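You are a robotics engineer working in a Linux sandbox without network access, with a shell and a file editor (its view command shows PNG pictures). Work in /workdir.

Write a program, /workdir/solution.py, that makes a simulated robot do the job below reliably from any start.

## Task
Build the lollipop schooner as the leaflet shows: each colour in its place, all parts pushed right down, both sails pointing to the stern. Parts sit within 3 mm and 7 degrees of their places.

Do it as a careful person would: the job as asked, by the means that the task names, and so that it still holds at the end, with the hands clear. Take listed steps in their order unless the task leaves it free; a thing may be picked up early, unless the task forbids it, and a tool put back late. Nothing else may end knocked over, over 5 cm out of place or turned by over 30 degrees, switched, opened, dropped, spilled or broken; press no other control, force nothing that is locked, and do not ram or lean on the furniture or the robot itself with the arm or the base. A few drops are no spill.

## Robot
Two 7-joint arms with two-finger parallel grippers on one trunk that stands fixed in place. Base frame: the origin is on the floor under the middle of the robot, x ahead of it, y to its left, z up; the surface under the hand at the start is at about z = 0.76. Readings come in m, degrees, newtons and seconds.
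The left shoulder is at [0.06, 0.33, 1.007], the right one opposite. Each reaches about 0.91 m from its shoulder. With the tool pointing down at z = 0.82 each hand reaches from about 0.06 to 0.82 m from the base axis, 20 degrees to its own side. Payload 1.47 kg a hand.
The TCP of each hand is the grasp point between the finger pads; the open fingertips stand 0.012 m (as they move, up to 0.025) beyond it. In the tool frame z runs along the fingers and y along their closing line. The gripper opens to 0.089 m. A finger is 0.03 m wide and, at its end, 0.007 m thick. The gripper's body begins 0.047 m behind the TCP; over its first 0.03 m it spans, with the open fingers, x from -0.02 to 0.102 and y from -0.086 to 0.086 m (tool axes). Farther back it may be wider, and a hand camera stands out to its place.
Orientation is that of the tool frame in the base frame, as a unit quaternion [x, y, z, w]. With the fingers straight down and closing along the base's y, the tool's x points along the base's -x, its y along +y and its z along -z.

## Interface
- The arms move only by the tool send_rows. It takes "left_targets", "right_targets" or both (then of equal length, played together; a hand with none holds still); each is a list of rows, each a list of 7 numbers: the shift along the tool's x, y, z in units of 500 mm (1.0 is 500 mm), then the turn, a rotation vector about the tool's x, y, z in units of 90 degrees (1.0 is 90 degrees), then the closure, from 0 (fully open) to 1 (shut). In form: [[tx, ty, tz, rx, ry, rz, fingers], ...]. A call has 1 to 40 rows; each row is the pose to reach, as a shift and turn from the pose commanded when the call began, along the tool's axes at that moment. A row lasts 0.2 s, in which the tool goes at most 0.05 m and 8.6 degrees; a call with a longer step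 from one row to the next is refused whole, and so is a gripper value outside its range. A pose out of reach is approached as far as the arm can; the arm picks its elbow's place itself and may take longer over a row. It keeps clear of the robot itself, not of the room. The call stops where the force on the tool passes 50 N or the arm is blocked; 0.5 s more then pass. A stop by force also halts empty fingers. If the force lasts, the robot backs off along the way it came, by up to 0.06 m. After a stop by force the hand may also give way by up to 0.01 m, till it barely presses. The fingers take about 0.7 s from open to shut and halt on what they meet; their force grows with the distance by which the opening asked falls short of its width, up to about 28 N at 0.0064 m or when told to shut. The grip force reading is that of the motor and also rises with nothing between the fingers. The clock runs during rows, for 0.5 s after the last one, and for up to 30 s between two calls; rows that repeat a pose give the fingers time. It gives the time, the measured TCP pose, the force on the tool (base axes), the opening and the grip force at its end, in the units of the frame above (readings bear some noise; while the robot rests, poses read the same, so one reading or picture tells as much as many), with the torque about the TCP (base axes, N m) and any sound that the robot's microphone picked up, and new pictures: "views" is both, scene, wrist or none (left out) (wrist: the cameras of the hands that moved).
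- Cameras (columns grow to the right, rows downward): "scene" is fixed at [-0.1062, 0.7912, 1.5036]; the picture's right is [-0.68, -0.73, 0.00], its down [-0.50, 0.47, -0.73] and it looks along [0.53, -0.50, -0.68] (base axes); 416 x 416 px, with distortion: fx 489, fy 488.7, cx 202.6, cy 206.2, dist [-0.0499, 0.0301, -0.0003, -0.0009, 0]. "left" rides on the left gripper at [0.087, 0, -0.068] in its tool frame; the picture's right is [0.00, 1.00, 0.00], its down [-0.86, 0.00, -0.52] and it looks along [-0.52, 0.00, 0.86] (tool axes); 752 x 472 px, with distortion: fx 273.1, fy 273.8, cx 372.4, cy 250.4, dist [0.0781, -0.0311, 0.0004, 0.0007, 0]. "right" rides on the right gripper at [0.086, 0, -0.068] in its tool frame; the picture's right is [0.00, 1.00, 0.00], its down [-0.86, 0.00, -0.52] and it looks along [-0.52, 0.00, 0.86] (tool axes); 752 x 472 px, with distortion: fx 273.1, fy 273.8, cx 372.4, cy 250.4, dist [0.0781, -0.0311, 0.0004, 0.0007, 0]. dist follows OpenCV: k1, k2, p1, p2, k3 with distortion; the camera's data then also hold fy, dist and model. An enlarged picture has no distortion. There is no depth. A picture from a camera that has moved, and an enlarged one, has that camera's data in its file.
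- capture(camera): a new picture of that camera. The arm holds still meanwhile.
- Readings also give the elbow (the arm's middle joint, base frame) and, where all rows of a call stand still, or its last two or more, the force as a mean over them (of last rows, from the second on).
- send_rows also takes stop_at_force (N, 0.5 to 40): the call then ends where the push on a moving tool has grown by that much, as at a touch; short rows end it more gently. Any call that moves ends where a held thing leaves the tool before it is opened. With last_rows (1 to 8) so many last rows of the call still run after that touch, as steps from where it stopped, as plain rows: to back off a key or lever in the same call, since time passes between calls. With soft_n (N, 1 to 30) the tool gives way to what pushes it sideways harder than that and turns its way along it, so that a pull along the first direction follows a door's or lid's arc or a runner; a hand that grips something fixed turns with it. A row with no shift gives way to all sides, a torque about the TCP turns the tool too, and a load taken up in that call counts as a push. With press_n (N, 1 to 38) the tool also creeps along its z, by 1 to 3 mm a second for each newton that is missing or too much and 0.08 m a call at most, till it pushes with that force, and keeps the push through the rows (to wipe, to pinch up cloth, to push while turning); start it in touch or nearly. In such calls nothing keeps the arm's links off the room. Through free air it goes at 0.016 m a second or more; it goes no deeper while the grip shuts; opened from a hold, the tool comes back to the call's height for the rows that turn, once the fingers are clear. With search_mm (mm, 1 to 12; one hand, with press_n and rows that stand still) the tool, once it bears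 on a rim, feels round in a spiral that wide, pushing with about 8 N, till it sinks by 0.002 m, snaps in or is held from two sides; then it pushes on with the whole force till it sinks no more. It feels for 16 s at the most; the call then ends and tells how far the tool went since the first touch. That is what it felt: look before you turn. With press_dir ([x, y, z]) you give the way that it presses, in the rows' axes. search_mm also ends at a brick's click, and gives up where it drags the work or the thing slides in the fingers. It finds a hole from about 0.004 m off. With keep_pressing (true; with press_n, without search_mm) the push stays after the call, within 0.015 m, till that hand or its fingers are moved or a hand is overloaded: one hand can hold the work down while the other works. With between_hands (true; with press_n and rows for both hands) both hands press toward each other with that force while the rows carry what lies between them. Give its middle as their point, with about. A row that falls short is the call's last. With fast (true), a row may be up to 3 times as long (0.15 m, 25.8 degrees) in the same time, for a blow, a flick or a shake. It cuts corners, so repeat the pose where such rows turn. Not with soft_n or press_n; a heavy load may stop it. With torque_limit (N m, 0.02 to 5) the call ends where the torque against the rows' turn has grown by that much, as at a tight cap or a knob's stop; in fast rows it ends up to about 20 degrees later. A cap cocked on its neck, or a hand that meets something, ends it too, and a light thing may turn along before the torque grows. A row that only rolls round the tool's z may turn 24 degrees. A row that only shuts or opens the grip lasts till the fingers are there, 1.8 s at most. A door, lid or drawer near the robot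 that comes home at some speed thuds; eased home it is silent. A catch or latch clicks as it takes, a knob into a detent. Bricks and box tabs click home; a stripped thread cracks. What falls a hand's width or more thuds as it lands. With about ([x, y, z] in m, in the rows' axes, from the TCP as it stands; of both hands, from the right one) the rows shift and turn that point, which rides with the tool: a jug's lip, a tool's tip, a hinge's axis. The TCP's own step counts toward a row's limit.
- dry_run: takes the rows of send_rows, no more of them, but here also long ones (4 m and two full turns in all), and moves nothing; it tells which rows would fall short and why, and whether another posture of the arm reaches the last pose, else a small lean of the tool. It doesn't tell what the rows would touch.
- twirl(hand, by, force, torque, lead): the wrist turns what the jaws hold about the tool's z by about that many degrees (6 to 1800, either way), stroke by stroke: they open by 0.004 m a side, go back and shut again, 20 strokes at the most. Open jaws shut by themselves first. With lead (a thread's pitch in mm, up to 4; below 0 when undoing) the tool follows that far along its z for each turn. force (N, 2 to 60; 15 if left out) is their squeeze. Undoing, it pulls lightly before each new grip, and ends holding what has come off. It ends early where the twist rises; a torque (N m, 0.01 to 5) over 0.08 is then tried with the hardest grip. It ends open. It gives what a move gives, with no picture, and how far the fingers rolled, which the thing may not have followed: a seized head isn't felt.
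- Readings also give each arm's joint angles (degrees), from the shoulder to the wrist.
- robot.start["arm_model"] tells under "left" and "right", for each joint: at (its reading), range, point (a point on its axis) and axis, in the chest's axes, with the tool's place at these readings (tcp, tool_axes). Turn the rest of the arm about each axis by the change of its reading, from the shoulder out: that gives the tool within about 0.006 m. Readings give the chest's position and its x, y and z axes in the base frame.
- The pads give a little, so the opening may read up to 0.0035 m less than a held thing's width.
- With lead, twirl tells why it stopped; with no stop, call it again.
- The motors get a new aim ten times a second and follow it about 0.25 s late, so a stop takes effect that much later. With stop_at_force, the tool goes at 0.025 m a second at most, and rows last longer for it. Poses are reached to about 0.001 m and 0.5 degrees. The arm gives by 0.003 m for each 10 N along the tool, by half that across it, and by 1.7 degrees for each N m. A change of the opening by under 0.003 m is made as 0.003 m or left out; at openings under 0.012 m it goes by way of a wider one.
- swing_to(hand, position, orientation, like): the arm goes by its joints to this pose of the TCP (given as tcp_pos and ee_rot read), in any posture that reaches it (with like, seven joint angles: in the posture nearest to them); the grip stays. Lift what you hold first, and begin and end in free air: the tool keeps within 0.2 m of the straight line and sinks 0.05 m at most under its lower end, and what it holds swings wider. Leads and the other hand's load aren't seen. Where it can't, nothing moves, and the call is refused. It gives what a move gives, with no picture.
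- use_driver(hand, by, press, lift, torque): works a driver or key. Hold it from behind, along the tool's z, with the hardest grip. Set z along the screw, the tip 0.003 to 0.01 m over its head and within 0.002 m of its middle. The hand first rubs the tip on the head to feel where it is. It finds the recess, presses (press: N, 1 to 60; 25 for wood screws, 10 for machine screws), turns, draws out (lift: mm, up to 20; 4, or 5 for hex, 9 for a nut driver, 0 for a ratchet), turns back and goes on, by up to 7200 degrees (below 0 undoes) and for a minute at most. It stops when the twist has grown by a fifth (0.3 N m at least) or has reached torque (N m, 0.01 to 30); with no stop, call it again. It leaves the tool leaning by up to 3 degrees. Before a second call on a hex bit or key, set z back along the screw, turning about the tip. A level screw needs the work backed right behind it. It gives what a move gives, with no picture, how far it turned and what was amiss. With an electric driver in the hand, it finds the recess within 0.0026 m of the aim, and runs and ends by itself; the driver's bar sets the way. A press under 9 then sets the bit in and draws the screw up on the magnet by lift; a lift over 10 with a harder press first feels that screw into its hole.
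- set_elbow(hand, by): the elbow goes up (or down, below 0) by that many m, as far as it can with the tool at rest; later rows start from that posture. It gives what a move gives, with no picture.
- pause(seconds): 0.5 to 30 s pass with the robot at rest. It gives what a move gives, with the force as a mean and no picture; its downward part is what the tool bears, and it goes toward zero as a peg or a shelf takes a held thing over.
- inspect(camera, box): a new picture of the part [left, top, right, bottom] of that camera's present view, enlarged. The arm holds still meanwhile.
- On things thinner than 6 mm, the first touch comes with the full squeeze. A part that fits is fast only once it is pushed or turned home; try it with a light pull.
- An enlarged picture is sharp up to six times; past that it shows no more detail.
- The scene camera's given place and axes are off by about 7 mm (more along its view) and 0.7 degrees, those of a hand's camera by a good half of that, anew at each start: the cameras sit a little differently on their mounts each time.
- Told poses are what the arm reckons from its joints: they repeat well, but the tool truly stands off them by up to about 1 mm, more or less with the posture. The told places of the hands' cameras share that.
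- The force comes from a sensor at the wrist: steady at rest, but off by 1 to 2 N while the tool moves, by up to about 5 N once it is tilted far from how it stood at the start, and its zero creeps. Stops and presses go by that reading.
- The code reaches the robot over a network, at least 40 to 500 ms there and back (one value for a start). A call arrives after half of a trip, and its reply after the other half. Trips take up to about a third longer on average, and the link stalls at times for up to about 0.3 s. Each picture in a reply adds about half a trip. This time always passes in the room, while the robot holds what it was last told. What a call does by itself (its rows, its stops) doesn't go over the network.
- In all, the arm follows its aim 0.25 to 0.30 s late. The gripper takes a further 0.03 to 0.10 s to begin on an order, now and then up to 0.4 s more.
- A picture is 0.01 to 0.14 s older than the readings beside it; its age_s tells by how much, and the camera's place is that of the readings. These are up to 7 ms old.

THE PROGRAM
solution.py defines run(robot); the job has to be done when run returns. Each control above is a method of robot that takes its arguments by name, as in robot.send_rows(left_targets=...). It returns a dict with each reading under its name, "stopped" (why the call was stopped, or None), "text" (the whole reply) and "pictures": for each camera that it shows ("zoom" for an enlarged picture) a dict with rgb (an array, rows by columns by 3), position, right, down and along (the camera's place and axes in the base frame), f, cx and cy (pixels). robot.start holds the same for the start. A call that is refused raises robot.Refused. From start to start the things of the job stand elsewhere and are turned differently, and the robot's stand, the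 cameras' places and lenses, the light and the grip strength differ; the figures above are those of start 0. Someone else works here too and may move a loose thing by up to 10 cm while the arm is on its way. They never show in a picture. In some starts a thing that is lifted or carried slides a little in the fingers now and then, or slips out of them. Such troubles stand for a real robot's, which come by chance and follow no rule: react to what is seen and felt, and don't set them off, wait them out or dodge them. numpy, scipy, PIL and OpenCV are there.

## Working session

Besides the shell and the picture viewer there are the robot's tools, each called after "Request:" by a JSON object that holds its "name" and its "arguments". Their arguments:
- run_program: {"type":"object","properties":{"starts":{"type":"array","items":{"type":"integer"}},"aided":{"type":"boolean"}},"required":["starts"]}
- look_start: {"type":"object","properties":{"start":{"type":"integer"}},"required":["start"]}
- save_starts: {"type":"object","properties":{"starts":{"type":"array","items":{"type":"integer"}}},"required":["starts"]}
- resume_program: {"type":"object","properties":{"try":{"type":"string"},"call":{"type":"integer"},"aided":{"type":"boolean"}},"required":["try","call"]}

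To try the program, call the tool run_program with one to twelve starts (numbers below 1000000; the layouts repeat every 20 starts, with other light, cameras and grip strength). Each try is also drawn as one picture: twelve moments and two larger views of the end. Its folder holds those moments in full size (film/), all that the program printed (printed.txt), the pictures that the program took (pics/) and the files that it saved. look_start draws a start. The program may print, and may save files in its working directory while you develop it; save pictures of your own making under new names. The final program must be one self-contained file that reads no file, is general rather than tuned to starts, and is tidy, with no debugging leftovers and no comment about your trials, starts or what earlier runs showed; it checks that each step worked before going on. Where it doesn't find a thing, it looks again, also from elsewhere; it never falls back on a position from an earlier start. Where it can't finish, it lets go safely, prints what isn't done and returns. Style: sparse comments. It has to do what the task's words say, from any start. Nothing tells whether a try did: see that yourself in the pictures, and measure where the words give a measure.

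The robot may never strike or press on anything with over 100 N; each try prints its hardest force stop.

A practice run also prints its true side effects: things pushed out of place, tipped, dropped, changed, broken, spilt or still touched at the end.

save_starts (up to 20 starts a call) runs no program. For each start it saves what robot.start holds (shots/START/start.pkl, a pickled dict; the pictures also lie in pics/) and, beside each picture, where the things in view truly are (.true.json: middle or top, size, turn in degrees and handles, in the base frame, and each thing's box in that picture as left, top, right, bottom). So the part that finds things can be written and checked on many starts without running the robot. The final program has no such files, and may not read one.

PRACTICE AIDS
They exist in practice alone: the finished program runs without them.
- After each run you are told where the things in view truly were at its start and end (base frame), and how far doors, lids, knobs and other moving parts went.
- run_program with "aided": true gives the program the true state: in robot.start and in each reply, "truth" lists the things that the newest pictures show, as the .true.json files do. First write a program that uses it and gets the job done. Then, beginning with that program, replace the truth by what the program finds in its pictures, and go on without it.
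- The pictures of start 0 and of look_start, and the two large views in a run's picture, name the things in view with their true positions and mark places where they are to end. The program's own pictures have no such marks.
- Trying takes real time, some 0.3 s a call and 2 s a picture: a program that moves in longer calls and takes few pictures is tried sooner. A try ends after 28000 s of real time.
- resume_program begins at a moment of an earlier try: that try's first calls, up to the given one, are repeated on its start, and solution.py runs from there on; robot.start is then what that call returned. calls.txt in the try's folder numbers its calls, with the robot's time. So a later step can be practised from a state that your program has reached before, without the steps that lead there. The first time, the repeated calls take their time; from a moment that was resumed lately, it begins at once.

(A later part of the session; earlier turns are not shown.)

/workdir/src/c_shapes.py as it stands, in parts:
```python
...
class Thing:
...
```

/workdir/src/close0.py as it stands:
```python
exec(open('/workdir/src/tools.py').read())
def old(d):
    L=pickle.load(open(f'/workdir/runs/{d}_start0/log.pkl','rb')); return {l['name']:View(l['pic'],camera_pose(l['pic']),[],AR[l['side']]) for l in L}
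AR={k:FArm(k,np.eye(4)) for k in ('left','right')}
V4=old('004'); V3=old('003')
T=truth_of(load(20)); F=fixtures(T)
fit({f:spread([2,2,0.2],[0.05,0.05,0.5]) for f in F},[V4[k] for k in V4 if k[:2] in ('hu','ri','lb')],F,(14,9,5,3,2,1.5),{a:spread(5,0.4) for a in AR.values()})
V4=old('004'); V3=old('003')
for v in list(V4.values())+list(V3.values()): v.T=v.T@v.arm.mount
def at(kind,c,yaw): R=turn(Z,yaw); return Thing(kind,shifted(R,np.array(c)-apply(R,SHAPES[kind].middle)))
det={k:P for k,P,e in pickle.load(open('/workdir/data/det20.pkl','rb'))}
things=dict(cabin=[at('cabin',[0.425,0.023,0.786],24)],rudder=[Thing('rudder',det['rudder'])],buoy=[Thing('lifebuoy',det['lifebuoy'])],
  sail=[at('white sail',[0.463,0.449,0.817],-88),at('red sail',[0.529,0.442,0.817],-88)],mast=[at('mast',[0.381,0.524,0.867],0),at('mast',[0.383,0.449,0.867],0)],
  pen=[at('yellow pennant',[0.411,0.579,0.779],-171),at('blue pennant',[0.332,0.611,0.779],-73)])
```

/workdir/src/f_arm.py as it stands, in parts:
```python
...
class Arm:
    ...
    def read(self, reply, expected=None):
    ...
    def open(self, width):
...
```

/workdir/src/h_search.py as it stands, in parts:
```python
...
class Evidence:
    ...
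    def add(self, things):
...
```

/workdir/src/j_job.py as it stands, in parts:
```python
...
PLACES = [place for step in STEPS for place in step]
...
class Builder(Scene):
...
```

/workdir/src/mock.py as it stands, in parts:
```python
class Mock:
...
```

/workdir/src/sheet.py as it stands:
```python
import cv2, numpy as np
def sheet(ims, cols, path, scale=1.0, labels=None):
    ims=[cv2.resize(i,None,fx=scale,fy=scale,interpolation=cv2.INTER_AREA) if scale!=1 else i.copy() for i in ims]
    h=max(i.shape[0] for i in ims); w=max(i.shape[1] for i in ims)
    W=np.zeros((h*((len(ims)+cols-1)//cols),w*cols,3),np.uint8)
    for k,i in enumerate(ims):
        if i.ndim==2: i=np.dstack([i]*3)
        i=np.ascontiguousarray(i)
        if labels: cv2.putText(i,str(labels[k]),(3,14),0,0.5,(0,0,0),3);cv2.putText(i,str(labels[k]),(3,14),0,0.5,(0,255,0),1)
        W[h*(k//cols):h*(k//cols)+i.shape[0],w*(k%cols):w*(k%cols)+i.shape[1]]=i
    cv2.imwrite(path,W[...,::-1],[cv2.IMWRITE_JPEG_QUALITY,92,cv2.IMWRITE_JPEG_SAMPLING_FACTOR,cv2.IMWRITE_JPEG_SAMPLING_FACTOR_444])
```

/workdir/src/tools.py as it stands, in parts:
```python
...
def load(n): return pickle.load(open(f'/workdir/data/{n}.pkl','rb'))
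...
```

```bash
cd /workdir; sed -n 150,290p src/c_shapes.py | cut -c1-200; cat src/mock.py src/plan0.py; ls runs/022_start34 | head -30 | tr '\n' ' '
```

```text
        return [(25 + j * (x - 25), s * k * y, z) for x, y in outline for s in (-1, 1)]

    pieces = [Piece(ring(0) + ring(-2.5), WOOD), Piece(ring(-2.5) + ring(-29, 0.97, 0.99), NAVY, True),
              Piece(ring(-29, 0.97, 0.99) + ring(-DECK, 0.72, 0.88), RED, True)]
    pieces += [Piece(rod(4, 0, 9, x), WOOD, True) for x in (-72, -46)]
    return Shape(pieces + [hole(r, x, y, 0) for x, y, r in HOLES], 7)


def rudder_shape():
    return Shape([Piece(bevelled((-25, 13), (-7, 7), (0, 16), 1), RED),
                  Piece(plate([(-17, 0.5), (-25, 0.5), (-41, -22), (-41, -38), (-17, -38)], 3), RED),
                  Piece(lathe([(3.5, 0.5), (3.5, -17), (2, -18.5)]), WOOD)])


def cabin_shape():
    pieces = [Piece(box((-25, 25), (-19, 19), (0, 22)), WHITE), Piece(bevelled((-27, 27), (-21, 21), (22, 26), 0.5), BROWN),
              Piece(lathe([(7.5, 26), (7.5, 33), (5.5, 35)]), BROWN)]
    for x in (-14, 0, 14):
        pieces.append(Piece([(x + a, z, 11.5 + b) for a, b, z in rod(4.6, -19.3, 19.3, sides=16)], NAVY))
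    return Shape(pieces, 3)


def buoy_shape():
    section = [(9.5, 2), (11.5, 0), (18, 0), (20, 2), (20, 10), (18, 12), (11.5, 12), (9.5, 10)]
    cuts = np.add.outer(np.arange(0, 360, 90), [-15.7, 0, 15.7, 30.4, 45, 59.6]).ravel()
    return Shape([Piece([r * level(a) + z * Z for r, z in section for a in ends], RED if k % 6 < 2 else WHITE)
                  for k, ends in enumerate(zip(cuts, np.roll(cuts, -1)))])


def mast_shape():
    return Shape([Piece(lathe([(3, -23), (4.5, -21), (4.5, 0)]), WOOD, True), Piece(lathe([(8, 0), (8, 44), (7, 45)]), BROWN),
                  Piece(lathe([(5, 45), (5, 148.5), (3.5, 150)]), BROWN),
                  Piece(lathe([(3, 150), (3, 162.5), (0.8, 165)]), YELLOW)], 3, True)


def lollipop_shape(colour):
    def zone(a, b, n):
        return lathe([(13.1 * np.cos(t), 13.1 * np.sin(t)) for t in np.radians(np.linspace(a, b, n))])

    return Shape([Piece(zone(19, 88, 7), colour), Piece(zone(-19, 19, 4), WHITE), Piece(zone(-88, -19, 7), colour),
                  Piece(lathe([(2, -12), (2, -64), (1.2, -65)], sides=16), WHITE)], round_=True)


def sail_shape(foot, colour, stripe):
    def strip(z0, z1):
        rear = np.interp([z0, z1], [7, 98], [-foot, -13])
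        return [(-8.5, z0), (-8.5, z1), (rear[0], z0), (rear[1], z1)]

    pieces = [Piece(rod(9, 0, 50), colour), Piece(rod(5.5, -0.04, 50.04), ANY),
              Piece(plate(strip(7, 98) + strip(0, 7), 1.5), colour)]
    return Shape(pieces + [Piece(plate(strip(z, z + 9.5), 1.7), stripe) for z in (16.5, 36.5, 56.5)], 3.5)


def pennant_shape(colour):
    return Shape([Piece(lathe([(7, 0), (7, 19), (5, 21)]), colour),
                  Piece(plate([(-6.5, 1.5), (-6.5, 19), (-40, 11.5), (-40, 10.5)], 1), colour),
                  Piece(rod(4.5, -0.04, 1), ANY)], 1.5)


def board_shape(fittings):
    return Shape([Piece(box((-120, 120), (-135, 135), (-9, 0)), WOOD)] + fittings, 9)


def lollipop_board():
    pieces = [Piece(box((58, 92), (-113, 113), (0, 27)), WOOD), Piece(box((-65, -25), (-117, -82), (0, 42)), WOOD)]
    return board_shape(pieces + [hole(2.4, 75, y, 27) for y in (-90, -30, 30, 90)] + [hole(3.9, -45, -95, 42)])


def rigging_board():
    pieces = [Piece(box((-88, -52), (-75, 39), (0, 27)), WOOD)] + [hole(4.9, -70, y, 27) for y in (19, -56)]
    pieces += [Piece(rod(5, 0, 36, x, -100, 12), WOOD, True) for x in (10, 75)]
    return board_shape(pieces + [Piece(rod(2.5, 0, 15, x, 60, 12), WOOD, True) for x in (10, 75)])


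def tip_reach(width):
    """How far the fingertips stand beyond the TCP."""
    return (np.sqrt(55 ** 2 - (width / MM / 2 - 8.9) ** 2) - 31.2) * MM


@functools.lru_cache(256)
def hand_shape(width):
    w, tip = width / MM / 2, tip_reach(width) / MM
    rough = [box((-23, 23), (-49, 49), (-46,)) + box((-39, 39), (-53, 53), (-150,)),
             lathe([(44, -150), (54, -180), (50, -250)], sides=8), box((-57, -30), (-19, 19), (-122, -77)),
             box((70, 112), (-17, 17), (-100, -60)), box((30, 40), (-10, 10), (-135, -105)) + box((80, 95), (-10, 10), (-98, -80))]
    pieces = [Piece(points, ANY, True) for points in rough]
    for s in (-1, 1):
        pieces += [Piece(box((-15.5, 15.5), (s * (w + 2), s * (w + 7)), (tip - 41, tip)), DARK),
                   Piece(box((-15, 15), (s * w, s * (w + 2)), (tip - 39, tip - 0.7)), DARK),
                   Piece(box((-9, 9), (s * (w + 7), s * (w + 14)), (tip - 42, tip - 12)), DARK, True),
                   Piece(box((-16, 16), (s * (w + 2), s * (w + 19)), (tip - 40,))
                         + box((-16, 16), (s * (10 + w / 2), s * (w + 48)), (-50, -72)), DARK, True)]
    return Shape(pieces, 3)


@functools.cache
def ball_shape(radius):
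    profile = [(radius / MM * np.cos(t), radius / MM * np.sin(t)) for t in np.radians([-80, -40, 0, 40, 80])]
    return Shape([Piece(lathe(profile, sides=8), ANY, True)], 40)


SHAPES = {
    'hull': hull_shape(), 'lollipop board': lollipop_board(), 'rigging board': rigging_board(),
    'rudder': rudder_shape(), 'cabin': cabin_shape(), 'lifebuoy': buoy_shape(), 'mast': mast_shape(),
    'red lollipop': lollipop_shape(RED), 'teal lollipop': lollipop_shape(TEAL),
    'white sail': sail_shape(92, WHITE, NAVY), 'red sail': sail_shape(72, RED, WHITE),
    'blue pennant': pennant_shape(BLUE), 'yellow pennant': pennant_shape(YELLOW)}

SEATS = {
    'hull': [],
    'lollipop board': [('lollipop', (75, y, 68)) for y in (-90, -30, 30, 90)] + [('rudder', (-45, -95, 42))],
    'rigging board': [('mast', (-70, y, 27)) for y in (19, -56)] + [('sail', (x, -100, 0)) for x in (10, 75)]}


class Thing:
    def __init__(self, kind, T, shape=None):
        self.kind, self.T, self.shape = kind, T, shape or SHAPES[kind]

    @property
    def middle(self):
        return apply(self.T, self.shape.middle)

    def distance(self, points, limit):
        return self.shape.distance(apply(inv(self.T), points), limit)

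    def cast(self, origin, rays, far, colour):
        return self.shape.cast(apply(inv(self.T), origin), rays @ self.T[:3, :3], far, colour)


def clearance(shape, poses, things, limit=0.02):
    """For each pose of the shape, how near it comes to the things."""
    best, middles = np.full(len(poses), limit), apply(poses, [shape.middle])[:, 0]
    for thing in things:
        k = np.flatnonzero((norm(middles - thing.middle, axis=1) < shape.radius + thing.shape.radius + limit) & (best > 0))
        for dense in (False, True):
            k = k[best[k] > 0]
            D = inv(thing.T) @ poses[k]
            if len(k):
                gaps = shape.distance(apply(inv(D), thing.shape.cloud), limit) if dense else thing.shape.distance(apply(D, shape.corners), limit)
                best[k] = np.minimum(best[k], gaps.min(1))
    return best
class Mock:
    class Refused(Exception): pass
    def __init__(s,n):
        s.start=S=pickle.load(open(f'/workdir/shots/{n}/start.pkl','rb')); S['truth']=[]
        for c in ('scene','left','right'): S['truth']+=json.load(open(f'/workdir/shots/{n}/pics/000_{c}.true.json'))['things']
        s.ch={k:Chain(S['arm_model'][k],pose(S['chest position'],np.array(S['chest axes']).T)) for k in ('left','right')}
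        s.q={k:np.radians(S[k+'_joint angles']) for k in s.ch}; s.w={k:0.0888 for k in s.ch}; s.t=0; s.n=0; s.pics=0
    def T(s,k): return s.ch[k].forward(s.q[k])[0][0]
    def reply(s):
        r=dict(stopped=None,text='',time=s.t); s.n+=1
        for k in s.ch:
            T=s.T(k); r.update({k+'_tcp_pos':T[:3,3],k+'_ee_rot':Rotation.from_matrix(T[:3,:3]).as_quat(),k+'_joint angles':np.degrees(s.q[k]),k+'_gripper_width':s.w[k],k+'_ft_force':[0,0,0]})
        return r
    def swing_to(s,hand,position,orientation,like): s.t+=0.8+np.abs(np.radians(like)-s.q[hand]).max(); s.q[hand]=np.radians(like); return s.reply()
    def send_rows(s,left_targets=None,right_targets=None,**kw):
        k,rows=('left',left_targets) if left_targets else ('right',right_targets); T0=s.T(k); assert len(rows)<=40
        for r in rows[len(rows)%3::3]+rows[-1:]:
            s.q[k]=s.ch[k].track((T0@twist(np.r_[np.array(r[:3])*0.5,np.array(r[3:6])*np.pi/2]))[None],s.q[k][None])[0][0]
        s.w[k]=0.0888*(1-r[6]); s.t+=0.5+0.2*len(rows); return s.reply()
    def capture(s,camera):
        p=dict(s.start['pictures'][camera]); C=s.T(camera)@MOUNT0; s.pics+=1
        p.update(position=C[:3,3],right=C[:3,0],down=C[:3,1],along=C[:3,2]); return dict(pictures={camera:p,'zoom':p},truth=s.start['truth'])
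    def inspect(s,camera,box): return s.capture(camera)
# offline planning test over the layouts with true poses
exec(open('/workdir/src/det.py').read().split("if __name__")[0]); exec(open('/workdir/src/mock.py').read())
def scene(n):
    V,F,T,room=setup(n); B=Builder(Mock(n)); B.room.__dict__.update(room.__dict__); B.hull=F[0]; B.boards=F[1:]
    B.room.things+=[Thing(k,P) for k,P,_ in pickle.load(open(f'/workdir/data/det{n}.pkl','rb'))]
    return B
if __name__=='__main__':
  for n in map(int,sys.argv[1:]):
    B=scene(n); s=f'{n}'; t0=time.time()
    for step in STEPS:
        for place in step:
            for margin in MARGINS:
                parts=[t for t in B.loose() if t.kind==place.kind]; tight='t'*(margin<0.002)
                plans=[(p,t) for t in parts if (p:=B.plan(t,place,margin))]
                if plans: break
            (cost,source,c),part=min(plans,key=lambda o:o[0][0],default=((0,B.pick_site(parts[0],margin),None),parts[0]))
            tl=lambda T: f'{angle(T[:3,2],-Z):.0f}'
            s+=f" {place.kind[:2]+place.kind.split()[-1][0]}:"+(f"{c.arm.side[0].upper()}{cost:.1f}"+('H' if len(c.poses)==1 else '')+tight+('s' if c.width==0.004 else '') if c else 'NONE')
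            if not c: s+=f'(g{len(choose(source.pinches,[source],300))})'
            part.T=B.goal(place); B.mounted[place]=part
    print(s,round(time.time()-t0),flush=True)
calls.txt film film.png log.txt ov pics printed.txt solution.py state1027.pkl state1055.pkl state1081.pkl state111.pkl state1128.pkl state1156.pkl state1186.pkl state1216.pkl state1246.pkl state1302.pkl state1333.pkl state1363.pkl state1394.pkl state1425.pkl state146.pkl state1489.pkl state1505.pkl state1524.pkl state153.pkl state1545.pkl state1592.pkl state1611.pkl 
```

```bash
cd /workdir; export OMP_NUM_THREADS=1 OPENBLAS_NUM_THREADS=1; python3 - <<'E'
import json,glob
for n in (0,1,2,3):
    seen=set()
    for c in ('scene','left','right'):
        j=json.load(open(f'shots/{n}/pics/000_{c}.true.json'))
        if n==0 and c=='scene': print(j.keys(), j['things'][0].keys())
        for t in j['things']:
            if any(w in t['name'] for w in ('sail','cabin','hull','mast')) and str(t['centre']) not in seen:
                seen.add(str(t['centre'])); print(n,t['name'],t['centre'],t.get('size'),t.get('tilt'),t.get('yaw'))
E
cat > src/st.py <<'E'
exec(open('/workdir/src/plan0.py').read().split("if __name__=='__main__':\n  for n")[0])
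def state(run,k,n):
    B=Builder(Mock(n)); S=pickle.load(open(f'/workdir/runs/{run}/state{k}.pkl','rb')); B.room.things=th=[Thing(*t) for t in S['things']]; B.room.inside,B.room.front=S['inside'],S['front']
    B.hull=th[0]; B.boards=th[1:3]; B.mounted={p:th[S['mounted'][p.name]] for p in PLACES if p.name in S['mounted']}; B.missing=[Thing(*t) for t in S['missing']]
    for a,d in zip(B.arms,S['arms']): a.__dict__.update(d); a.load=None if d['load'] is None else th[d['load']]; a.robot.q[a.side]=a.q
    return B
np.set_printoptions(precision=1,suppress=True,linewidth=200)
E
head -12 src/det.py | cut -c1-200; ls runs/022_start34/*.pkl | sed 's/.*state//; s/.pkl//' | sort -n | head -30 | tr '\n' ' '; ls shots | tr '\n' ' '
```

```text
dict_keys(['time_s', 'things']) dict_keys(['name', 'centre', 'size', 'yaw', 'tilt', 'foot_top_z', 'box'])
0 boat hull [0.454, 0.245, 0.789] [0.298, 0.1, 0.059] 0 10.0
0 mast [0.381, 0.524, 0.867] [0.016, 0.016, 0.188] 0 -88.0
0 red sail [0.529, 0.442, 0.817] [0.081, 0.018, 0.098] 1 -88.0
0 mast [0.383, 0.449, 0.867] [0.016, 0.016, 0.188] 0 -88.0
0 white sail [0.463, 0.449, 0.817] [0.101, 0.018, 0.098] 1 -88.0
0 white cabin [0.425, 0.023, 0.786] [0.054, 0.042, 0.035] 0 24.0
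1 boat hull [0.416, 0.192, 0.789] [0.298, 0.1, 0.059] 0 62.0
1 mast [0.379, 0.527, 0.867] [0.016, 0.016, 0.188] 0 -93.0
1 red sail [0.519, 0.432, 0.817] [0.081, 0.018, 0.098] 1 -93.0
1 mast [0.375, 0.452, 0.867] [0.016, 0.016, 0.188] 0 -93.0
1 white sail [0.455, 0.445, 0.817] [0.101, 0.018, 0.098] 1 -93.0
1 white cabin [0.365, -0.151, 0.786] [0.054, 0.042, 0.035] 0 -90.0
2 boat hull [0.497, 0.251, 0.789] [0.298, 0.1, 0.059] 0 -102.0
2 mast [0.418, 0.584, 0.867] [0.016, 0.016, 0.188] 0 -89.0
2 red sail [0.565, 0.5, 0.817] [0.081, 0.018, 0.098] 1 -89.0
2 mast [0.42, 0.509, 0.867] [0.016, 0.016, 0.188] 0 -89.0
2 white sail [0.5, 0.508, 0.817] [0.101, 0.018, 0.098] 1 -89.0
2 white cabin [0.379, 0.036, 0.783] [0.054, 0.042, 0.035] 18 94.0
3 boat hull [0.514, 0.2, 0.789] [0.298, 0.1, 0.059] 0 -95.0
3 mast [0.385, 0.534, 0.867] [0.016, 0.016, 0.188] 0 -92.0
3 red sail [0.527, 0.44, 0.817] [0.081, 0.018, 0.098] 1 -92.0
3 mast [0.382, 0.459, 0.867] [0.016, 0.016, 0.188] 0 -92.0
3 white sail [0.462, 0.453, 0.817] [0.101, 0.018, 0.098] 1 -92.0
3 white cabin [0.366, -0.007, 0.786] [0.054, 0.042, 0.035] 0 -136.0
exec(open('/workdir/src/tools.py').read())
LOL=['rudder','cabin','lifebuoy']+['red lollipop','teal lollipop']*2; RIG=['mast','mast','white sail','red sail','blue pennant','yellow pennant']
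def setup(n):
    V,F,T=cal_views(n); room=Room(); room.things=list(F); V=[v for v in V if v.name[:3] not in ('fin','lea')]
    room.front=max(front_edge(V[:2],0.76),min(apply(f.T,f.shape.corners)[:,0].min() for f in F[1:])-0.04)
    for a in {v.arm for v in V}: balance_colours(a,V,F)
    map_clutter(room,V)
    return V,F,{NAMES.get(k,k):v for k,v in T.items()},room
def err(t,T):
    u=min(T.get(t.kind,[dict(centre=[0,0,0],tilt=0)]),key=lambda u:norm(t.middle-u['centre']))
    return norm(t.middle-u['centre'])*1e3, angle(t.T[:3,2],Z)-u['tilt']
if __name__=='__main__':
74 111 146 153 176 203 226 329 337 357 382 457 481 548 576 607 637 653 657 665 691 712 721 729 755 774 780 796 826 859 0 1 10 11 12 13 14 15 16 17 18 19 2 20 21 22 23 24 25 26 27 28 29 3 30 31 32 33 34 35 36 37 38 39 4 5 6 7 8 9 
```

```bash
cd /workdir; cat ov.py; cat src/shapefit.py | cut -c1-220; sed -n 1,233p src/d_vision.py | cut -c1-160
```

```text
import sys,glob,cv2,numpy as np
d=glob.glob(f'/workdir/runs/*{sys.argv[1]}')[0] if not sys.argv[1].startswith('runs') else sys.argv[1]
ims=[cv2.imread(glob.glob(f'{d}/ov/{int(k):03d}_*')[0]) for k in sys.argv[2:]]
ims=[np.pad(i,((0,0),(0,1504-i.shape[1]),(0,0))) for i in ims]
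W=np.vstack(ims); s=min(1,1450/W.shape[0]); cv2.imwrite('/workdir/v/a.jpg',cv2.resize(W,None,fx=s,fy=s,interpolation=cv2.INTER_AREA))
exec(open('/workdir/src/close0.py').read())
def objective(ts,W,sig=0.3):
    fit({t:spread([3,3,0.001],[0.01,0.01,3]) if t.kind=="lifebuoy" else spread(3,3) for t in ts},W,F,(1.5,1)); tot=[]
    for v in W:
        for t in ts:
            P,nrm,col=outline(t,v,ts+F,600)
            if len(P)<6: continue
            uv,d=v.project(apply(t.T,P)); k=MM*v.f[0]/np.median(d)
            off,mer=edge_candidates(v,uv,nrm,col,int(max(3,1.5*k)))
            tot.append((mer/(mer.max(1,keepdims=True)+0.05)/(1+(off/k/sig)**2)).max(1))
    return np.concatenate(tot).mean()
def tune(ts,W,make,p,step,rounds=3):
    def ev(p):
        for t in ts: t.shape=make(t,**p)
        return objective(ts,W)
    ev(p); ev(p); best=ev(p)
    for r in range(rounds):
        for k in p:
            for sgn in (1,-1):
                moved=False
                while True:
                    q=dict(p); q[k]=round(p[k]+sgn*step.get(k,1)/2**r,3); T0=[t.T for t in ts]; s=ev(q)
                    if s>best+0.001: best,p,moved=s,q,True
                    else:
                        for t,T in zip(ts,T0): t.T=T
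                        break
                if moved: break
        print(ts[0].kind,round(best,3),p,ts[0].middle*1e3,flush=True)
    ev(p)
def buoy(t,ri,ro,h,c,red):
    prof=[(ri,c),(ri+c,0),(ro-c,0),(ro,c),(ro,h-c),(ro-c,h),(ri+c,h),(ri,h-c)]; P=[]
    for q in range(4):
        for a,b,col in [(0,red/2,RED),(red/2,red,RED)]+[(red+k*(90-red)/4,red+(k+1)*(90-red)/4,WHITE) for k in range(4)]:
            P.append(Piece([r*level(90*q+j+3)+Z*z for r,z in prof for j in (a,b)],col))
    return Shape(P)
def cabin(t,a,b,h,r,px,pz,ra,rb):
    P=[Piece(box((-a,a),(-b,b),(0,h)),WHITE),Piece(bevelled((-ra,ra),(-rb,rb),(h,26),0.5),BROWN),Piece(lathe([(7.5,26),(7.5,33.5),(6,35)]),BROWN)]
    for x in (-px,0,px): P.append(Piece([(x+u,z,pz+w) for u,w,z in rod(r,-b-0.3,b+0.3,sides=16)],NAVY))
    return Shape(P,3)
def mast(t,rb,hb,rp,hp,rt,ht):
    return Shape([Piece(lathe([(3,-23),(4.5,-21),(4.5,0)]),WOOD,True),Piece(rod(rb,0,hb),BROWN),Piece(lathe([(rp,hb),(rp,hp-2),(rp-1.5,hp)]),BROWN),Piece(lathe([(rt,hp),(rt,ht-2),(1,ht)]),YELLOW)],3,True)
def sail(t,hs,z0,top,s0,sp,sw,th):
    foot,colour,stripe=(92,WHITE,NAVY) if t.kind[0]=='w' else (72,RED,WHITE)
    def strip(a,b):
        rear=np.interp([a,b],[z0,98],[-foot,-top]); return [(-8.5,a),(-8.5,b),(rear[0],a),(rear[1],b)]
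    P=[Piece(rod(9,0,hs),colour),Piece(rod(5.5,-0.04,hs+0.04),ANY),Piece(plate(strip(z0,98)+strip(0,z0),th),colour)]
    return Shape(P+[Piece(plate(strip(s0+k*sp,s0+k*sp+sw),th+0.2),stripe) for k in range(3)],3.5)
def pen(t,c,f0,f1,t0,t1,th):
    col=t.shape.pieces[0].colour
    return Shape([Piece(lathe([(7,0),(7,21-c),(7-c,21)]),col),Piece(plate([(-6.5,f0),(-6.5,f1),(-40,t1),(-40,t0)],th),col)],1.5)
P=dict(buoy=(buoy,dict(ri=9.8,ro=20.5,h=12,c=2,red=31.5),dict(red=3)),cabin=(cabin,dict(a=25,b=19,h=22,r=4.3,px=14,pz=11,ra=27,rb=21),{}),
 mast=(mast,dict(rb=8,hb=42,rp=5,hp=150,rt=2.5,ht=165),dict(hb=2,hp=2,rt=.5,rp=.5,rb=.5)),sail=(sail,dict(hs=50,z0=6,top=13,s0=16.5,sp=20,sw=9,th=1.5),dict(hs=2,z0=2,top=2,th=.5)),pen=(pen,dict(c=2,f0=2,f1=19,t0=9.6,t1=1
for k in sys.argv[1:]:
    W=[(V3 if k=='pen' else V4)[k+str(i)] for i in range(3)]
    if k=='buoy': things[k][0].T=pose([0.4548,-0.140,0.769])@turn(Z,heading(things[k][0].T[:3,0])-(0 if things[k][0].T[2,2]>0 else 33))
    for t in things[k]: t.shape=P[k][0](t,**P[k][1])
    fit({t:spread([3,3,0.001],[.01,.01,3]) for t in things[k]},W,F,(5,3,2))
    tune(things[k],W,*P[k])
    ims=[]
    for v in W:
        im=overlay(v,things[k],F+things[k],2.01)
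        U=np.vstack([v.project(apply(t.T,t.shape.corners))[0] for t in things[k]]); U=U[v.inside(U)]; c=(U.min(0)+U.max(0))/2*2.01; r=max(np.ptp(U,axis=0))*2.01+30
        ims.append(cv2.resize(cv2.getRectSubPix(im,(int(r),int(r)),tuple(c)),(500,500),interpolation=cv2.INTER_AREA))
    sheet(ims,3,f'/workdir/v/s_{k}.jpg',1)


# ---------------------------------------------------------------- pictures

# Colour; then, in hundredths, a weight and the means, spreads and correlations of log(R/G), log(B/G) and log(brightness).
PALETTE = [
    (RED, 47, 113, -18, 539, 28, 8, 15, -60, -37, 17), (RED, 33, 147, -26, 511, 14, 13, 23, 35, -26, -10),
    (RED, 19, 118, -35, 484, 24, 18, 34, 0, -15, 12), (TEAL, 67, -99, 5, 487, 26, 6, 26, -47, -10, -4),
    (TEAL, 25, -88, 5, 544, 28, 6, 13, -40, -1, -9), (TEAL, 7, -57, -8, 429, 23, 11, 29, -72, -4, 9),
    (YELLOW, 40, 36, -140, 530, 9, 32, 16, -55, -51, 4), (YELLOW, 39, 47, -128, 480, 9, 34, 25, -47, -43, 3),
    (YELLOW, 21, 10, -97, 554, 11, 49, 6, -77, -32, 19), (BLUE, 54, -55, 38, 506, 14, 8, 25, -68, 14, -41),
    (BLUE, 25, -53, 22, 556, 15, 13, 6, -70, 6, -14), (BLUE, 21, -29, 28, 429, 19, 14, 34, -89, -22, 21),
    (WHITE, 67, 6, -7, 545, 6, 7, 13, -71, -57, 54), (WHITE, 25, 12, -13, 510, 6, 7, 20, -57, -10, 10),
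    (WHITE, 9, 24, -27, 469, 8, 10, 25, -63, -7, 7), (BROWN, 67, 64, -66, 483, 10, 16, 36, -50, -62, 2),
    (BROWN, 28, 42, -32, 494, 17, 15, 35, -90, -66, 51), (BROWN, 5, 28, -59, 555, 14, 17, 6, -77, -19, 3),
    (WOOD, 70, 29, -52, 524, 6, 9, 19, -73, -35, 22), (WOOD, 25, 13, -38, 551, 9, 12, 8, -74, -39, 25),
    (WOOD, 5, 34, -48, 439, 14, 22, 31, -87, 36, -48), (NAVY, 55, 5, 24, 437, 15, 25, 60, -86, -77, 60),
    (NAVY, 26, 36, -18, 432, 8, 9, 32, -25, -68, -2), (NAVY, 19, -40, 73, 442, 16, 7, 14, -84, -43, 37),
    (DARK, 55, 11, -8, 380, 7, 7, 72, -34, -20, -19), (DARK, 31, 50, -70, 384, 9, 17, 36, -51, -48, 2),
    (DARK, 13, 43, 1, 281, 36, 39, 37, -66, 26, -13), (CLOTH, 86, -108, 64, 480, 16, 6, 27, -17, -24, -36),
    (CLOTH, 11, -102, 57, 531, 15, 9, 14, -11, 15, -43), (CLOTH, 3, -15, 23, 437, 28, 30, 75, -87, 53, -70)]


def colour_table():
    """For each RGB cell, how likely each colour is."""
    c = np.log(np.indices((64, 64, 64)).reshape(3, -1).T * 4 + 8.0)
    features = np.column_stack([c[:, 0] - c[:, 1], c[:, 2] - c[:, 1], c.max(1)])
    table = np.zeros((len(c), CLOTH + 1), np.float32)
    table[:, ANY] = 0.01
    for colour, *numbers in PALETTE:
        weight, mean, sigma, (xy, xz, yz) = np.split(np.array(numbers) / 100, [1, 4, 7])
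        C = np.array([[1, xy, xz], [xy, 1, yz], [xz, yz, 1]]) * np.outer(sigma, sigma) * 1.2
        d = features - mean
        table[:, colour] += weight * (1 + (d @ inv(C) * d).sum(1) / 8) ** -5.5 / np.sqrt(np.linalg.det(C)) / 16
    return table / table.sum(1, keepdims=True)


COLOURS = colour_table()


def camera_pose(picture):
    axes = np.column_stack([picture['right'], picture['down'], picture['along']])
    return pose(picture['position'], Rotation.from_matrix(axes).as_matrix())


def lens_of(picture):
    """Camera matrix and distortion."""
    f, fy = picture['f'], picture.get('fy', picture['f'])
    K = np.array([[f, 0, picture['cx'] - 0.5], [0, fy, picture['cy'] - 0.5], [0, 0, 1]])
    return K, np.array(picture.get('dist', np.zeros(5)), float)


def sample(image, uv):
    shape, count = uv.shape[:-1], uv.size // 2
    uv = np.resize(uv.astype(np.float32), (count // 1000 + 1, 1000, 2))
    values = cv2.remap(image, uv, None, cv2.INTER_LINEAR, borderMode=cv2.BORDER_REPLICATE)
    return values.reshape(-1, *image.shape[2:])[:count].reshape(shape + image.shape[2:])


class Camera:
    """A pinhole camera that sees a little less than the real one, and the robot's parts before it."""

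    def __init__(self, picture, T, hands=()):
        self.T, self.hands = T, list(hands)
        K, dist = lens_of(picture)
        self.f, self.centre = K.diagonal()[:2] * (1.05 if dist.any() else 1), K[:2, 2]
        self.size = np.array(np.shape(picture['rgb'])[1::-1])

    @property
    def eye(self):
        return self.T[:3, 3]

    def project(self, points):
        """Pixels of world points, and their depths."""
        v = (points - self.eye) @ self.T[:3, :3]
        return v[..., :2] / np.maximum(v[..., 2:], 1e-3) * self.f + self.centre, v[..., 2]

    def rays(self, uv):
        p = (np.reshape(uv, (-1, 2)) - self.centre) / self.f
        return unit(np.column_stack([p, np.ones(len(p))])) @ self.T[:3, :3].T

    def inside(self, uv, margin=2):
        return ((uv > margin) & (uv < self.size - 1 - margin)).all(-1)

    def cast(self, rays, things):
        """Distance, colour and index of the thing that each ray meets."""
        far, colour, which = np.full(len(rays), 9.0), np.zeros(len(rays), int), np.full(len(rays), -1)
        for i, thing in enumerate(list(things) + self.hands):
            which[thing.cast(self.eye, rays, far, colour)] = i
        return far, colour, which

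    def sees(self, points, things, margin=25):
        """Which of the points are in the picture and not hidden."""
        uv, depth = self.project(points)
        far = self.cast(unit(points - self.eye), things)[0]
        return self.inside(uv, margin) & (depth > 0.04) & (far > norm(points - self.eye, axis=1) - 2 * MM)


class View(Camera):
    def __init__(self, picture, T, hands, arm):
        super().__init__(picture, T, hands)
        self.arm = arm
        K, dist = lens_of(picture)
        plain = np.vstack([np.column_stack([np.diag(self.f), self.centre]), Z])
        maps = cv2.initUndistortRectifyMap(K, dist, None, plain, self.size.tolist(), cv2.CV_32FC1)
        rgb = cv2.remap(np.asarray(picture['rgb'], np.float32), *maps, cv2.INTER_CUBIC, borderMode=cv2.BORDER_REPLICATE)
        self.rgb = cv2.GaussianBlur(rgb, (0, 0), 0.6)

    def cells(self, rgb):
        """Rows of COLOURS, once the camera's colour cast is taken out."""
        c = np.clip(np.maximum(rgb * self.arm.balance, 4 * rgb - 765), 0, 255).astype(np.int32) >> 2
        return (c[..., 0] << 12) + (c[..., 1] << 6) + c[..., 2]


def outline(thing, view, scene, count=260):
    """The thing's visible colour edges: points in its frame, picture normals, the colours either side and which side is outside."""
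    E = thing.shape.edges
    to_eye = unit(apply(inv(thing.T), view.eye) - E[:, :3])
    a, b = (E[:, 6:9] * to_eye).sum(1), (E[:, 9:] * to_eye).sum(1)
    E = E[np.maximum(a, b) > 0]
    a, b = a[np.maximum(a, b) > 0], b[np.maximum(a, b) > 0]
    E = E[(a * b < 0) | ((E[:, 6:9] * E[:, 9:]).sum(1) < 0.6)]
    points = apply(thing.T, E[:, :3])
    uv, depth = view.project(points)
    along = view.project(points + 1e-4 * E[:, 3:6] @ thing.T[:3, :3].T)[0] - uv
    ok = view.inside(uv, 4) & (depth > 0.02)
    if not ok.any():
        return np.zeros((0, 3)), None, None, None
    E, points, uv, normal = E[ok], points[ok], uv[ok], unit(along[ok])[:, ::-1] * [1, -1]
    k = thin_out(uv, 2.0)
    E, points, uv, normal = E[k], points[k], uv[k], normal[k]
    reach = norm(points - view.eye, axis=1)
    things = [thing] + [t for t in scene if t is not thing]
    offsets = np.array([-1.6, -0.4, 0.4, 1.6])[:, None, None]
    far, colour, which = (v.reshape(4, -1) for v in view.cast(view.rays(uv + offsets * normal), things))
    own = (which == 0) & (np.abs(far - reach) < 0.004)
    hidden = (which > 0) & (far < reach - 0.001)
    ok = ((own[1] | own[2]) & ~hidden.any(0) & (colour[1] != colour[2])
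          & (colour[0] == colour[1]) & (colour[2] == colour[3]))
    k = np.flatnonzero(ok)
    k = k[np.unique(np.linspace(0, len(k) - 1, min(count, len(k))).astype(int))]
    return E[k, :3], normal[k], colour[1:3, k].T, 1.0 * (which[1, k] == 0) - (which[2, k] == 0)


def edge_candidates(view, uv, normal, colours, reach):
    """For each search line, the offsets (px) and merits of the three likeliest edges."""
    s = np.arange(-reach - 3, reach + 4)
    line = uv[:, None] + s[None, :, None] * normal[:, None]
    side = normal[:, None, ::-1] * [1, -1]
    rgb = (sample(view.rgb, line) + sample(view.rgb, line + side) + sample(view.rgb, line - side)) / 3
    slope = norm(rgb[:, 2:] - rgb[:, :-2], axis=2)
    before, here, after = slope[:, 1:-3], slope[:, 2:-2], slope[:, 3:-1]
    offset = s[3:-3] + np.clip(0.5 * (after - before) / np.maximum(2 * here - before - after, 1e-3), -0.5, 0.5)
    cells = view.cells(rgb)
    A, B = (COLOURS[cells, colours[:, k, None]] * (colours[:, k, None] != ANY) for k in (0, 1))

    def match(mine, theirs, known, a, b):
        mine, theirs = np.maximum(mine[:, a], mine[:, b]), np.minimum(theirs[:, a], theirs[:, b])
        return 0.1 + 0.9 * np.maximum(mine, (1 - theirs) * np.where(known, 0.35, 1)[:, None])

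    merit = match(A, B, colours[:, 0] != ANY, np.s_[:-6], np.s_[1:-5]) * match(B, A, colours[:, 1] != ANY, np.s_[6:], np.s_[5:-1])
    contrast = here / (rgb[:, 3:-3].max(2) + 40)
    merit *= (here >= before) * (here > after) * contrast ** 2 / (contrast ** 2 + 0.1 ** 2) * view.inside(line[:, 3:-3])
    best = np.argsort(-merit, axis=1)[:, :3]
    return np.take_along_axis(offset, best, 1), np.take_along_axis(merit, best, 1)


def spread(shift, degrees, axes=np.eye(3), lever=(0, 0, 0)):
    """Information matrix of a pose known to `shift` mm and `degrees` in these axes, at `lever` from its middle."""
    sigma = np.r_[np.broadcast_to(shift, 3) * MM, np.radians(np.broadcast_to(degrees, 3))]
    A = np.eye(6)
    A[:3, 3:] = np.cross(lever, np.eye(3))
    A = np.kron(np.eye(2), axes[:3, :3].T) @ A
    return A.T @ np.diag(sigma ** -2.0) @ A


def fit(priors, views, scene, ranges=(4, 2, 1), mounts=None, steady=False):
    """Moves the things (keys of `priors`) till their edges meet those in the views.

    Unless `steady`, all views but the first may shift a little as well. So may the cameras on the arms in `mounts`.
    Outlines may look a little too wide or narrow. Sets each thing's support and covariance.
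    """
    things, arms = list(priors), list(mounts or {})
    loose = [] if steady else list(views[1:])
    movers = things + loose
    slack = [spread(0.6, 0.08) if view.arm is views[0].arm else spread(1.5, 0.2) for view in loose]
    prior = block_diag(*priors.values(), *slack, *[mounts[arm] for arm in arms], np.eye(len(things)) / (0.25 * MM) ** 2)
    scene = things + [t for t in scene if t not in priors]
    total = np.zeros(len(prior))
    for span in ranges:
        rows = [(np.zeros((1, len(prior))), np.zeros((1, 3)), np.zeros((1, 3)), np.ones(1), np.full(1, -1))]
        for (v, view), (i, thing) in itertools.product(enumerate(views), enumerate(things)):
            points, normal, colours, outward = outline(thing, view, scene)
            if len(points) < 6:
                continue
            points = apply(thing.T, points)
            uv, depth = view.project(points)
            g = np.stack([((view.project(points + 1e-4 * e)[0] - uv) * normal).sum(1) / 1e-4 for e in np.eye(3)], 1)
            J = np.zeros((len(points), len(movers) + len(arms), 6))
            J[:, i] = np.hstack([g, np.cross(points - thing.middle, g)])
            own = -np.hstack([g, np.cross(points - view.eye, g)])
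            if view in loose:
                J[:, len(things) + v - 1] = own
            if view.arm in arms:
                J[:, len(movers) + arms.index(view.arm)] = own @ np.kron(np.eye(2), view.T[:3, :3])
            reach = int(np.clip(span * MM * view.f[0] / np.median(depth), 3, 45))
            offsets, merits = edge_candidates(view, uv, normal, colours, reach)
            swell = np.outer(outward * view.f[0] / depth, np.eye(len(things))[i])
            rows.append((np.hstack([J.reshape(len(J), -1), swell]), offsets, merits, np.full(len(J), reach), np.full(len(J), i)))
        J, offsets, merits, reach, owner = (np.concatenate(c) for c in zip(*rows))
        step = np.zeros(len(prior))
        for share in (0.6, 0.6, 0.45, 0.3, 0.3, 0.2, 0.15, 0.1):
            sigma = np.maximum(share * reach, 0.9)
            w = merits * np.exp(-0.5 * ((offsets - (J @ step)[:, None]) / sigma[:, None]) ** 2)
            held = w.sum(1) / (w.sum(1) + 0.12)
            aim = (w * offsets).sum(1) / (w.sum(1) + 1e-9)
            weight = held / (4 * sigma)
            H = J.T @ (J * weight[:, None]) + prior
            step = np.linalg.solve(H, J.T @ (weight * aim) - prior @ total)
        total[:-len(things)] += step[:-len(things)]
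        steps = [twist(s) for s in step[:-len(things)].reshape(-1, 6)]
        for mover, D in zip(movers, steps):
            mover.T = about(mover.middle if mover in things else mover.eye, D) @ mover.T
        for arm, D in zip(arms, steps[len(movers):]):
            arm.mount = arm.mount @ D
            for view in views:
                view.T = view.T @ D if view.arm is arm else view.T
    covariance = inv(H)
    for i, thing in enumerate(things):
        thing.lines = int((owner == i).sum())
        thing.support = held[owner == i].sum() / max(thing.lines, 1)
        thing.covariance = covariance[6 * i:6 * i + 6, 6 * i:6 * i + 6]
        thing.swell = step[i - len(things)]
```

```bash
cd /workdir; python3 ov.py 022_start34 85 89 78; ls runs/022_start34/pics | wc -l; ls runs/022_start34/pics | head -5; cat src/close0.py src/tools.py | cut -c1-200
```

```text
1484
000_left.json
000_left.png
000_right.json
000_right.png
000_scene.json
exec(open('/workdir/src/tools.py').read())
def old(d):
    L=pickle.load(open(f'/workdir/runs/{d}_start0/log.pkl','rb')); return {l['name']:View(l['pic'],camera_pose(l['pic']),[],AR[l['side']]) for l in L}
AR={k:FArm(k,np.eye(4)) for k in ('left','right')}
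V4=old('004'); V3=old('003')
T=truth_of(load(20)); F=fixtures(T)
fit({f:spread([2,2,0.2],[0.05,0.05,0.5]) for f in F},[V4[k] for k in V4 if k[:2] in ('hu','ri','lb')],F,(14,9,5,3,2,1.5),{a:spread(5,0.4) for a in AR.values()})
V4=old('004'); V3=old('003')
for v in list(V4.values())+list(V3.values()): v.T=v.T@v.arm.mount
def at(kind,c,yaw): R=turn(Z,yaw); return Thing(kind,shifted(R,np.array(c)-apply(R,SHAPES[kind].middle)))
det={k:P for k,P,e in pickle.load(open('/workdir/data/det20.pkl','rb'))}
things=dict(cabin=[at('cabin',[0.425,0.023,0.786],24)],rudder=[Thing('rudder',det['rudder'])],buoy=[Thing('lifebuoy',det['lifebuoy'])],
  sail=[at('white sail',[0.463,0.449,0.817],-88),at('red sail',[0.529,0.442,0.817],-88)],mast=[at('mast',[0.381,0.524,0.867],0),at('mast',[0.383,0.449,0.867],0)],
  pen=[at('yellow pennant',[0.411,0.579,0.779],-171),at('blue pennant',[0.332,0.611,0.779],-73)])
from scipy.optimize import least_squares
import pickle,sys,glob,json,time,os
sys.path.insert(0,'/workdir/src')
from sheet import *
for f in sorted(glob.glob('/workdir/src/[a-y]_*.py')): exec(compile(open(f).read(),f,'exec'))
np.set_printoptions(precision=2,suppress=True,linewidth=200)
def overlay(view,things,scene=None,zoom=1,count=2000,crop=None):
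    im=np.clip(view.rgb,0,255).astype('uint8'); im=cv2.resize(im,None,fx=zoom,fy=zoom,interpolation=cv2.INTER_CUBIC) if zoom!=1 else im.copy()
    U=[]
    for t in things:
        P,n,c,_=outline(t,view,scene if scene is not None else things,count)
        if not len(P): continue
        uv=(view.project(apply(t.T,P))[0]+0.5)*zoom-0.5; U.append(uv)
        for u in np.round(uv).astype(int): im[max(u[1]-(zoom>2),0):u[1]+1,max(u[0]-(zoom>2),0):u[0]+1]=(0,255,0)
    if crop and U:
        U=np.vstack(U); c=(U.min(0)+U.max(0))/2; return cv2.getRectSubPix(im,crop,(float(round(c[0]))+.5,float(round(c[1]))+.5))
    return im
def wire(im,view,thing,zoom=1,col=(255,0,255)):
    for p in thing.shape.pieces:
        E=p.edges(0.002); E=E[(E[:,6:9]*E[:,9:]).sum(1)<0.6]
        uv=(view.project(apply(thing.T,E[:,:3]))[0]+0.5)*zoom-0.5
        for u in np.round(uv).astype(int):
            if 0<=u[0]<im.shape[1] and 0<=u[1]<im.shape[0]: im[u[1],u[0]]=col
    return im
NAMES={'boat hull':'hull','red rudder':'rudder','white cabin':'cabin','small lifebuoy':'lifebuoy'}
MOUNT0=frame([0.0864,0,-0.0682],[-0.517,0,0.856],[-0.856,0,-0.517])
def load(n): return pickle.load(open(f'/workdir/data/{n}.pkl','rb'))
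class FArm:
    def __init__(s,side,m): s.side=side; s.mount=s.told=m; s.balance=np.ones(3,'float32')
def views_of(D,mounts=None):
    arms={}
    for l in D['log']:
        a=arms.setdefault(l['side'],FArm(l['side'],l['mount']))
        if mounts: a.mount=mounts[l['side']]
    V=[]
    for l in D['log']:
        a=arms[l['side']]; v=View(l['pic'],l['T']@a.mount,[Thing('hand',l['T'],hand_shape(round(l['w'],4)))],a); v.name=l['name']; v.l=l; V.append(v)
    return arms,V
def truth_of(D):
    T={}
    for l in D['log']:
        for t in l['truth']:
            if not any(norm(np.subtract(u['centre'],t['centre']))<0.005 for u in T.get(t['name'],[])): T.setdefault(t['name'],[]).append(t)
    for k,v in D['truth'].items(): T.setdefault(k,v)
    return T
def fixtures(T):
    h=T['boat hull'][0]; out=[Thing('hull',pose(h['centre'][:2]+[0.81])@turn(Z,h['yaw'])@pose([-0.025,0,0]))]
    for k in ('lollipop board','rigging board'):
        b=T[k][0]; out.append(Thing(k,pose(b['centre'][:2]+[0.769])@turn(Z,b['yaw']+90)))
    return out
def cal_views(n):
    C=pickle.load(open('/workdir/data/cal.pkl','rb'))[n]
    D=load(n); arms,V=views_of(D,C['mounts'])
    for v in V: v.T=C['V'].get((v.name,v.arm.side),v.T)
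    T=truth_of(D); F=fixtures(T)
    for f,t in zip(F,C['F']): f.T=t
    return V,F,T
```

View /workdir/v/a.jpg

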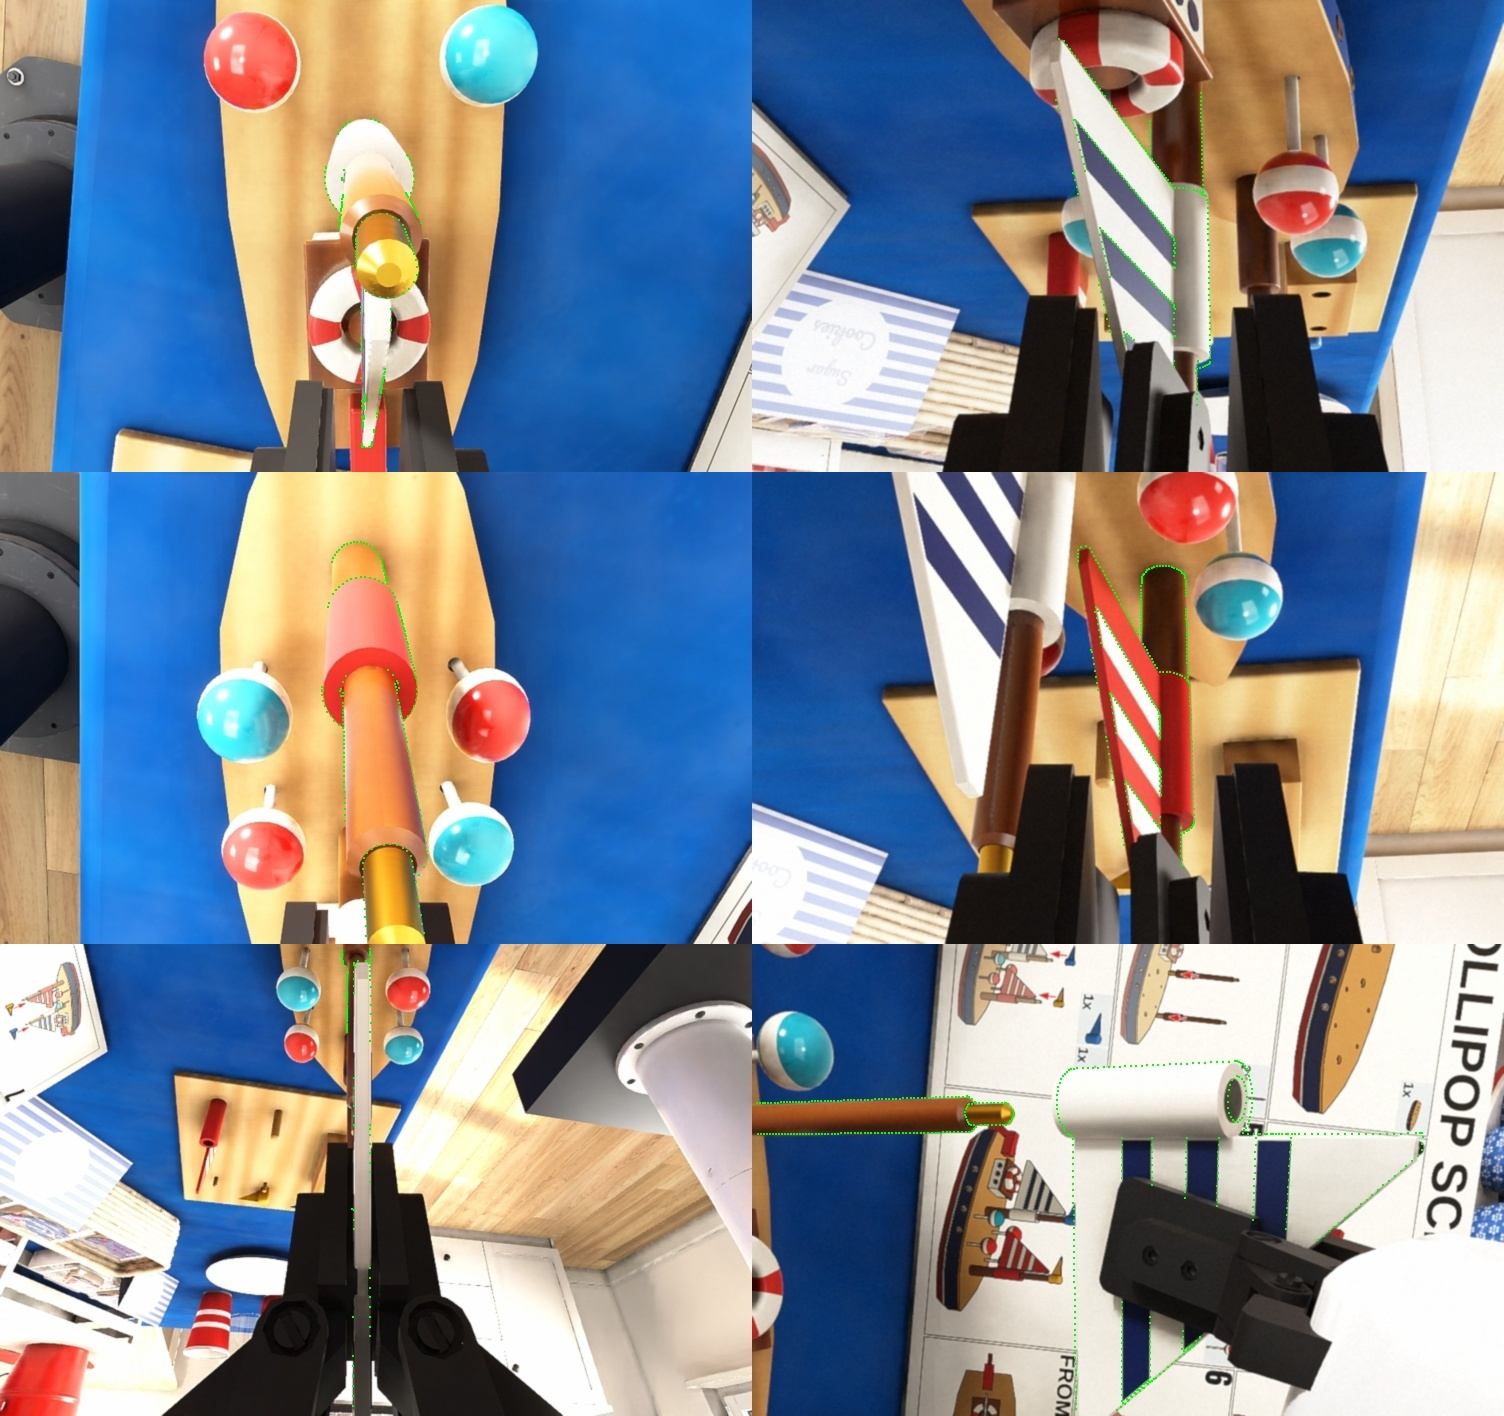

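```bash
cd /workdir; grep -n 'inspect\|capture' runs/022_start34/calls.txt | awk '{print $1,$2,$3,$4,$5,$6}' | sed -n '1,3p'; grep -c 'inspect\|capture' runs/022_start34/calls.txt; ls runs/022_start34/pics | sed -n '7,14p' | tr '\n' ' '; cat runs/022_start34/pics/$(ls runs/022_start34/pics | grep zoom | grep json | sed -n 100p); sed -n '478,482p' runs/022_start34/calls.txt | cut -c1-200
```

```text
7:7 9.0 s capture  
8:8 9.4 s capture  
10:10 14.7 s capture  
739
008_left.json 008_left.png 009_right.json 009_right.png 012_right.json 012_right.png 014_right.json 014_right.png {"position": [0.2773, 0.226, 1.0612], "right": [0.3354, -0.0659, 0.9398], "down": [-0.4816, -0.8694, 0.1109], "along": [0.8097, -0.4898, -0.3234], "f": 654.3, "cx": 353.6, "cy": 441.9, "age_s": 0.097}478 996.7 s send_rows
479 999.0 s send_rows
480 1001.8 s swing_to
481 1003.4 s swing_to
482 1005.1 s swing_to
```

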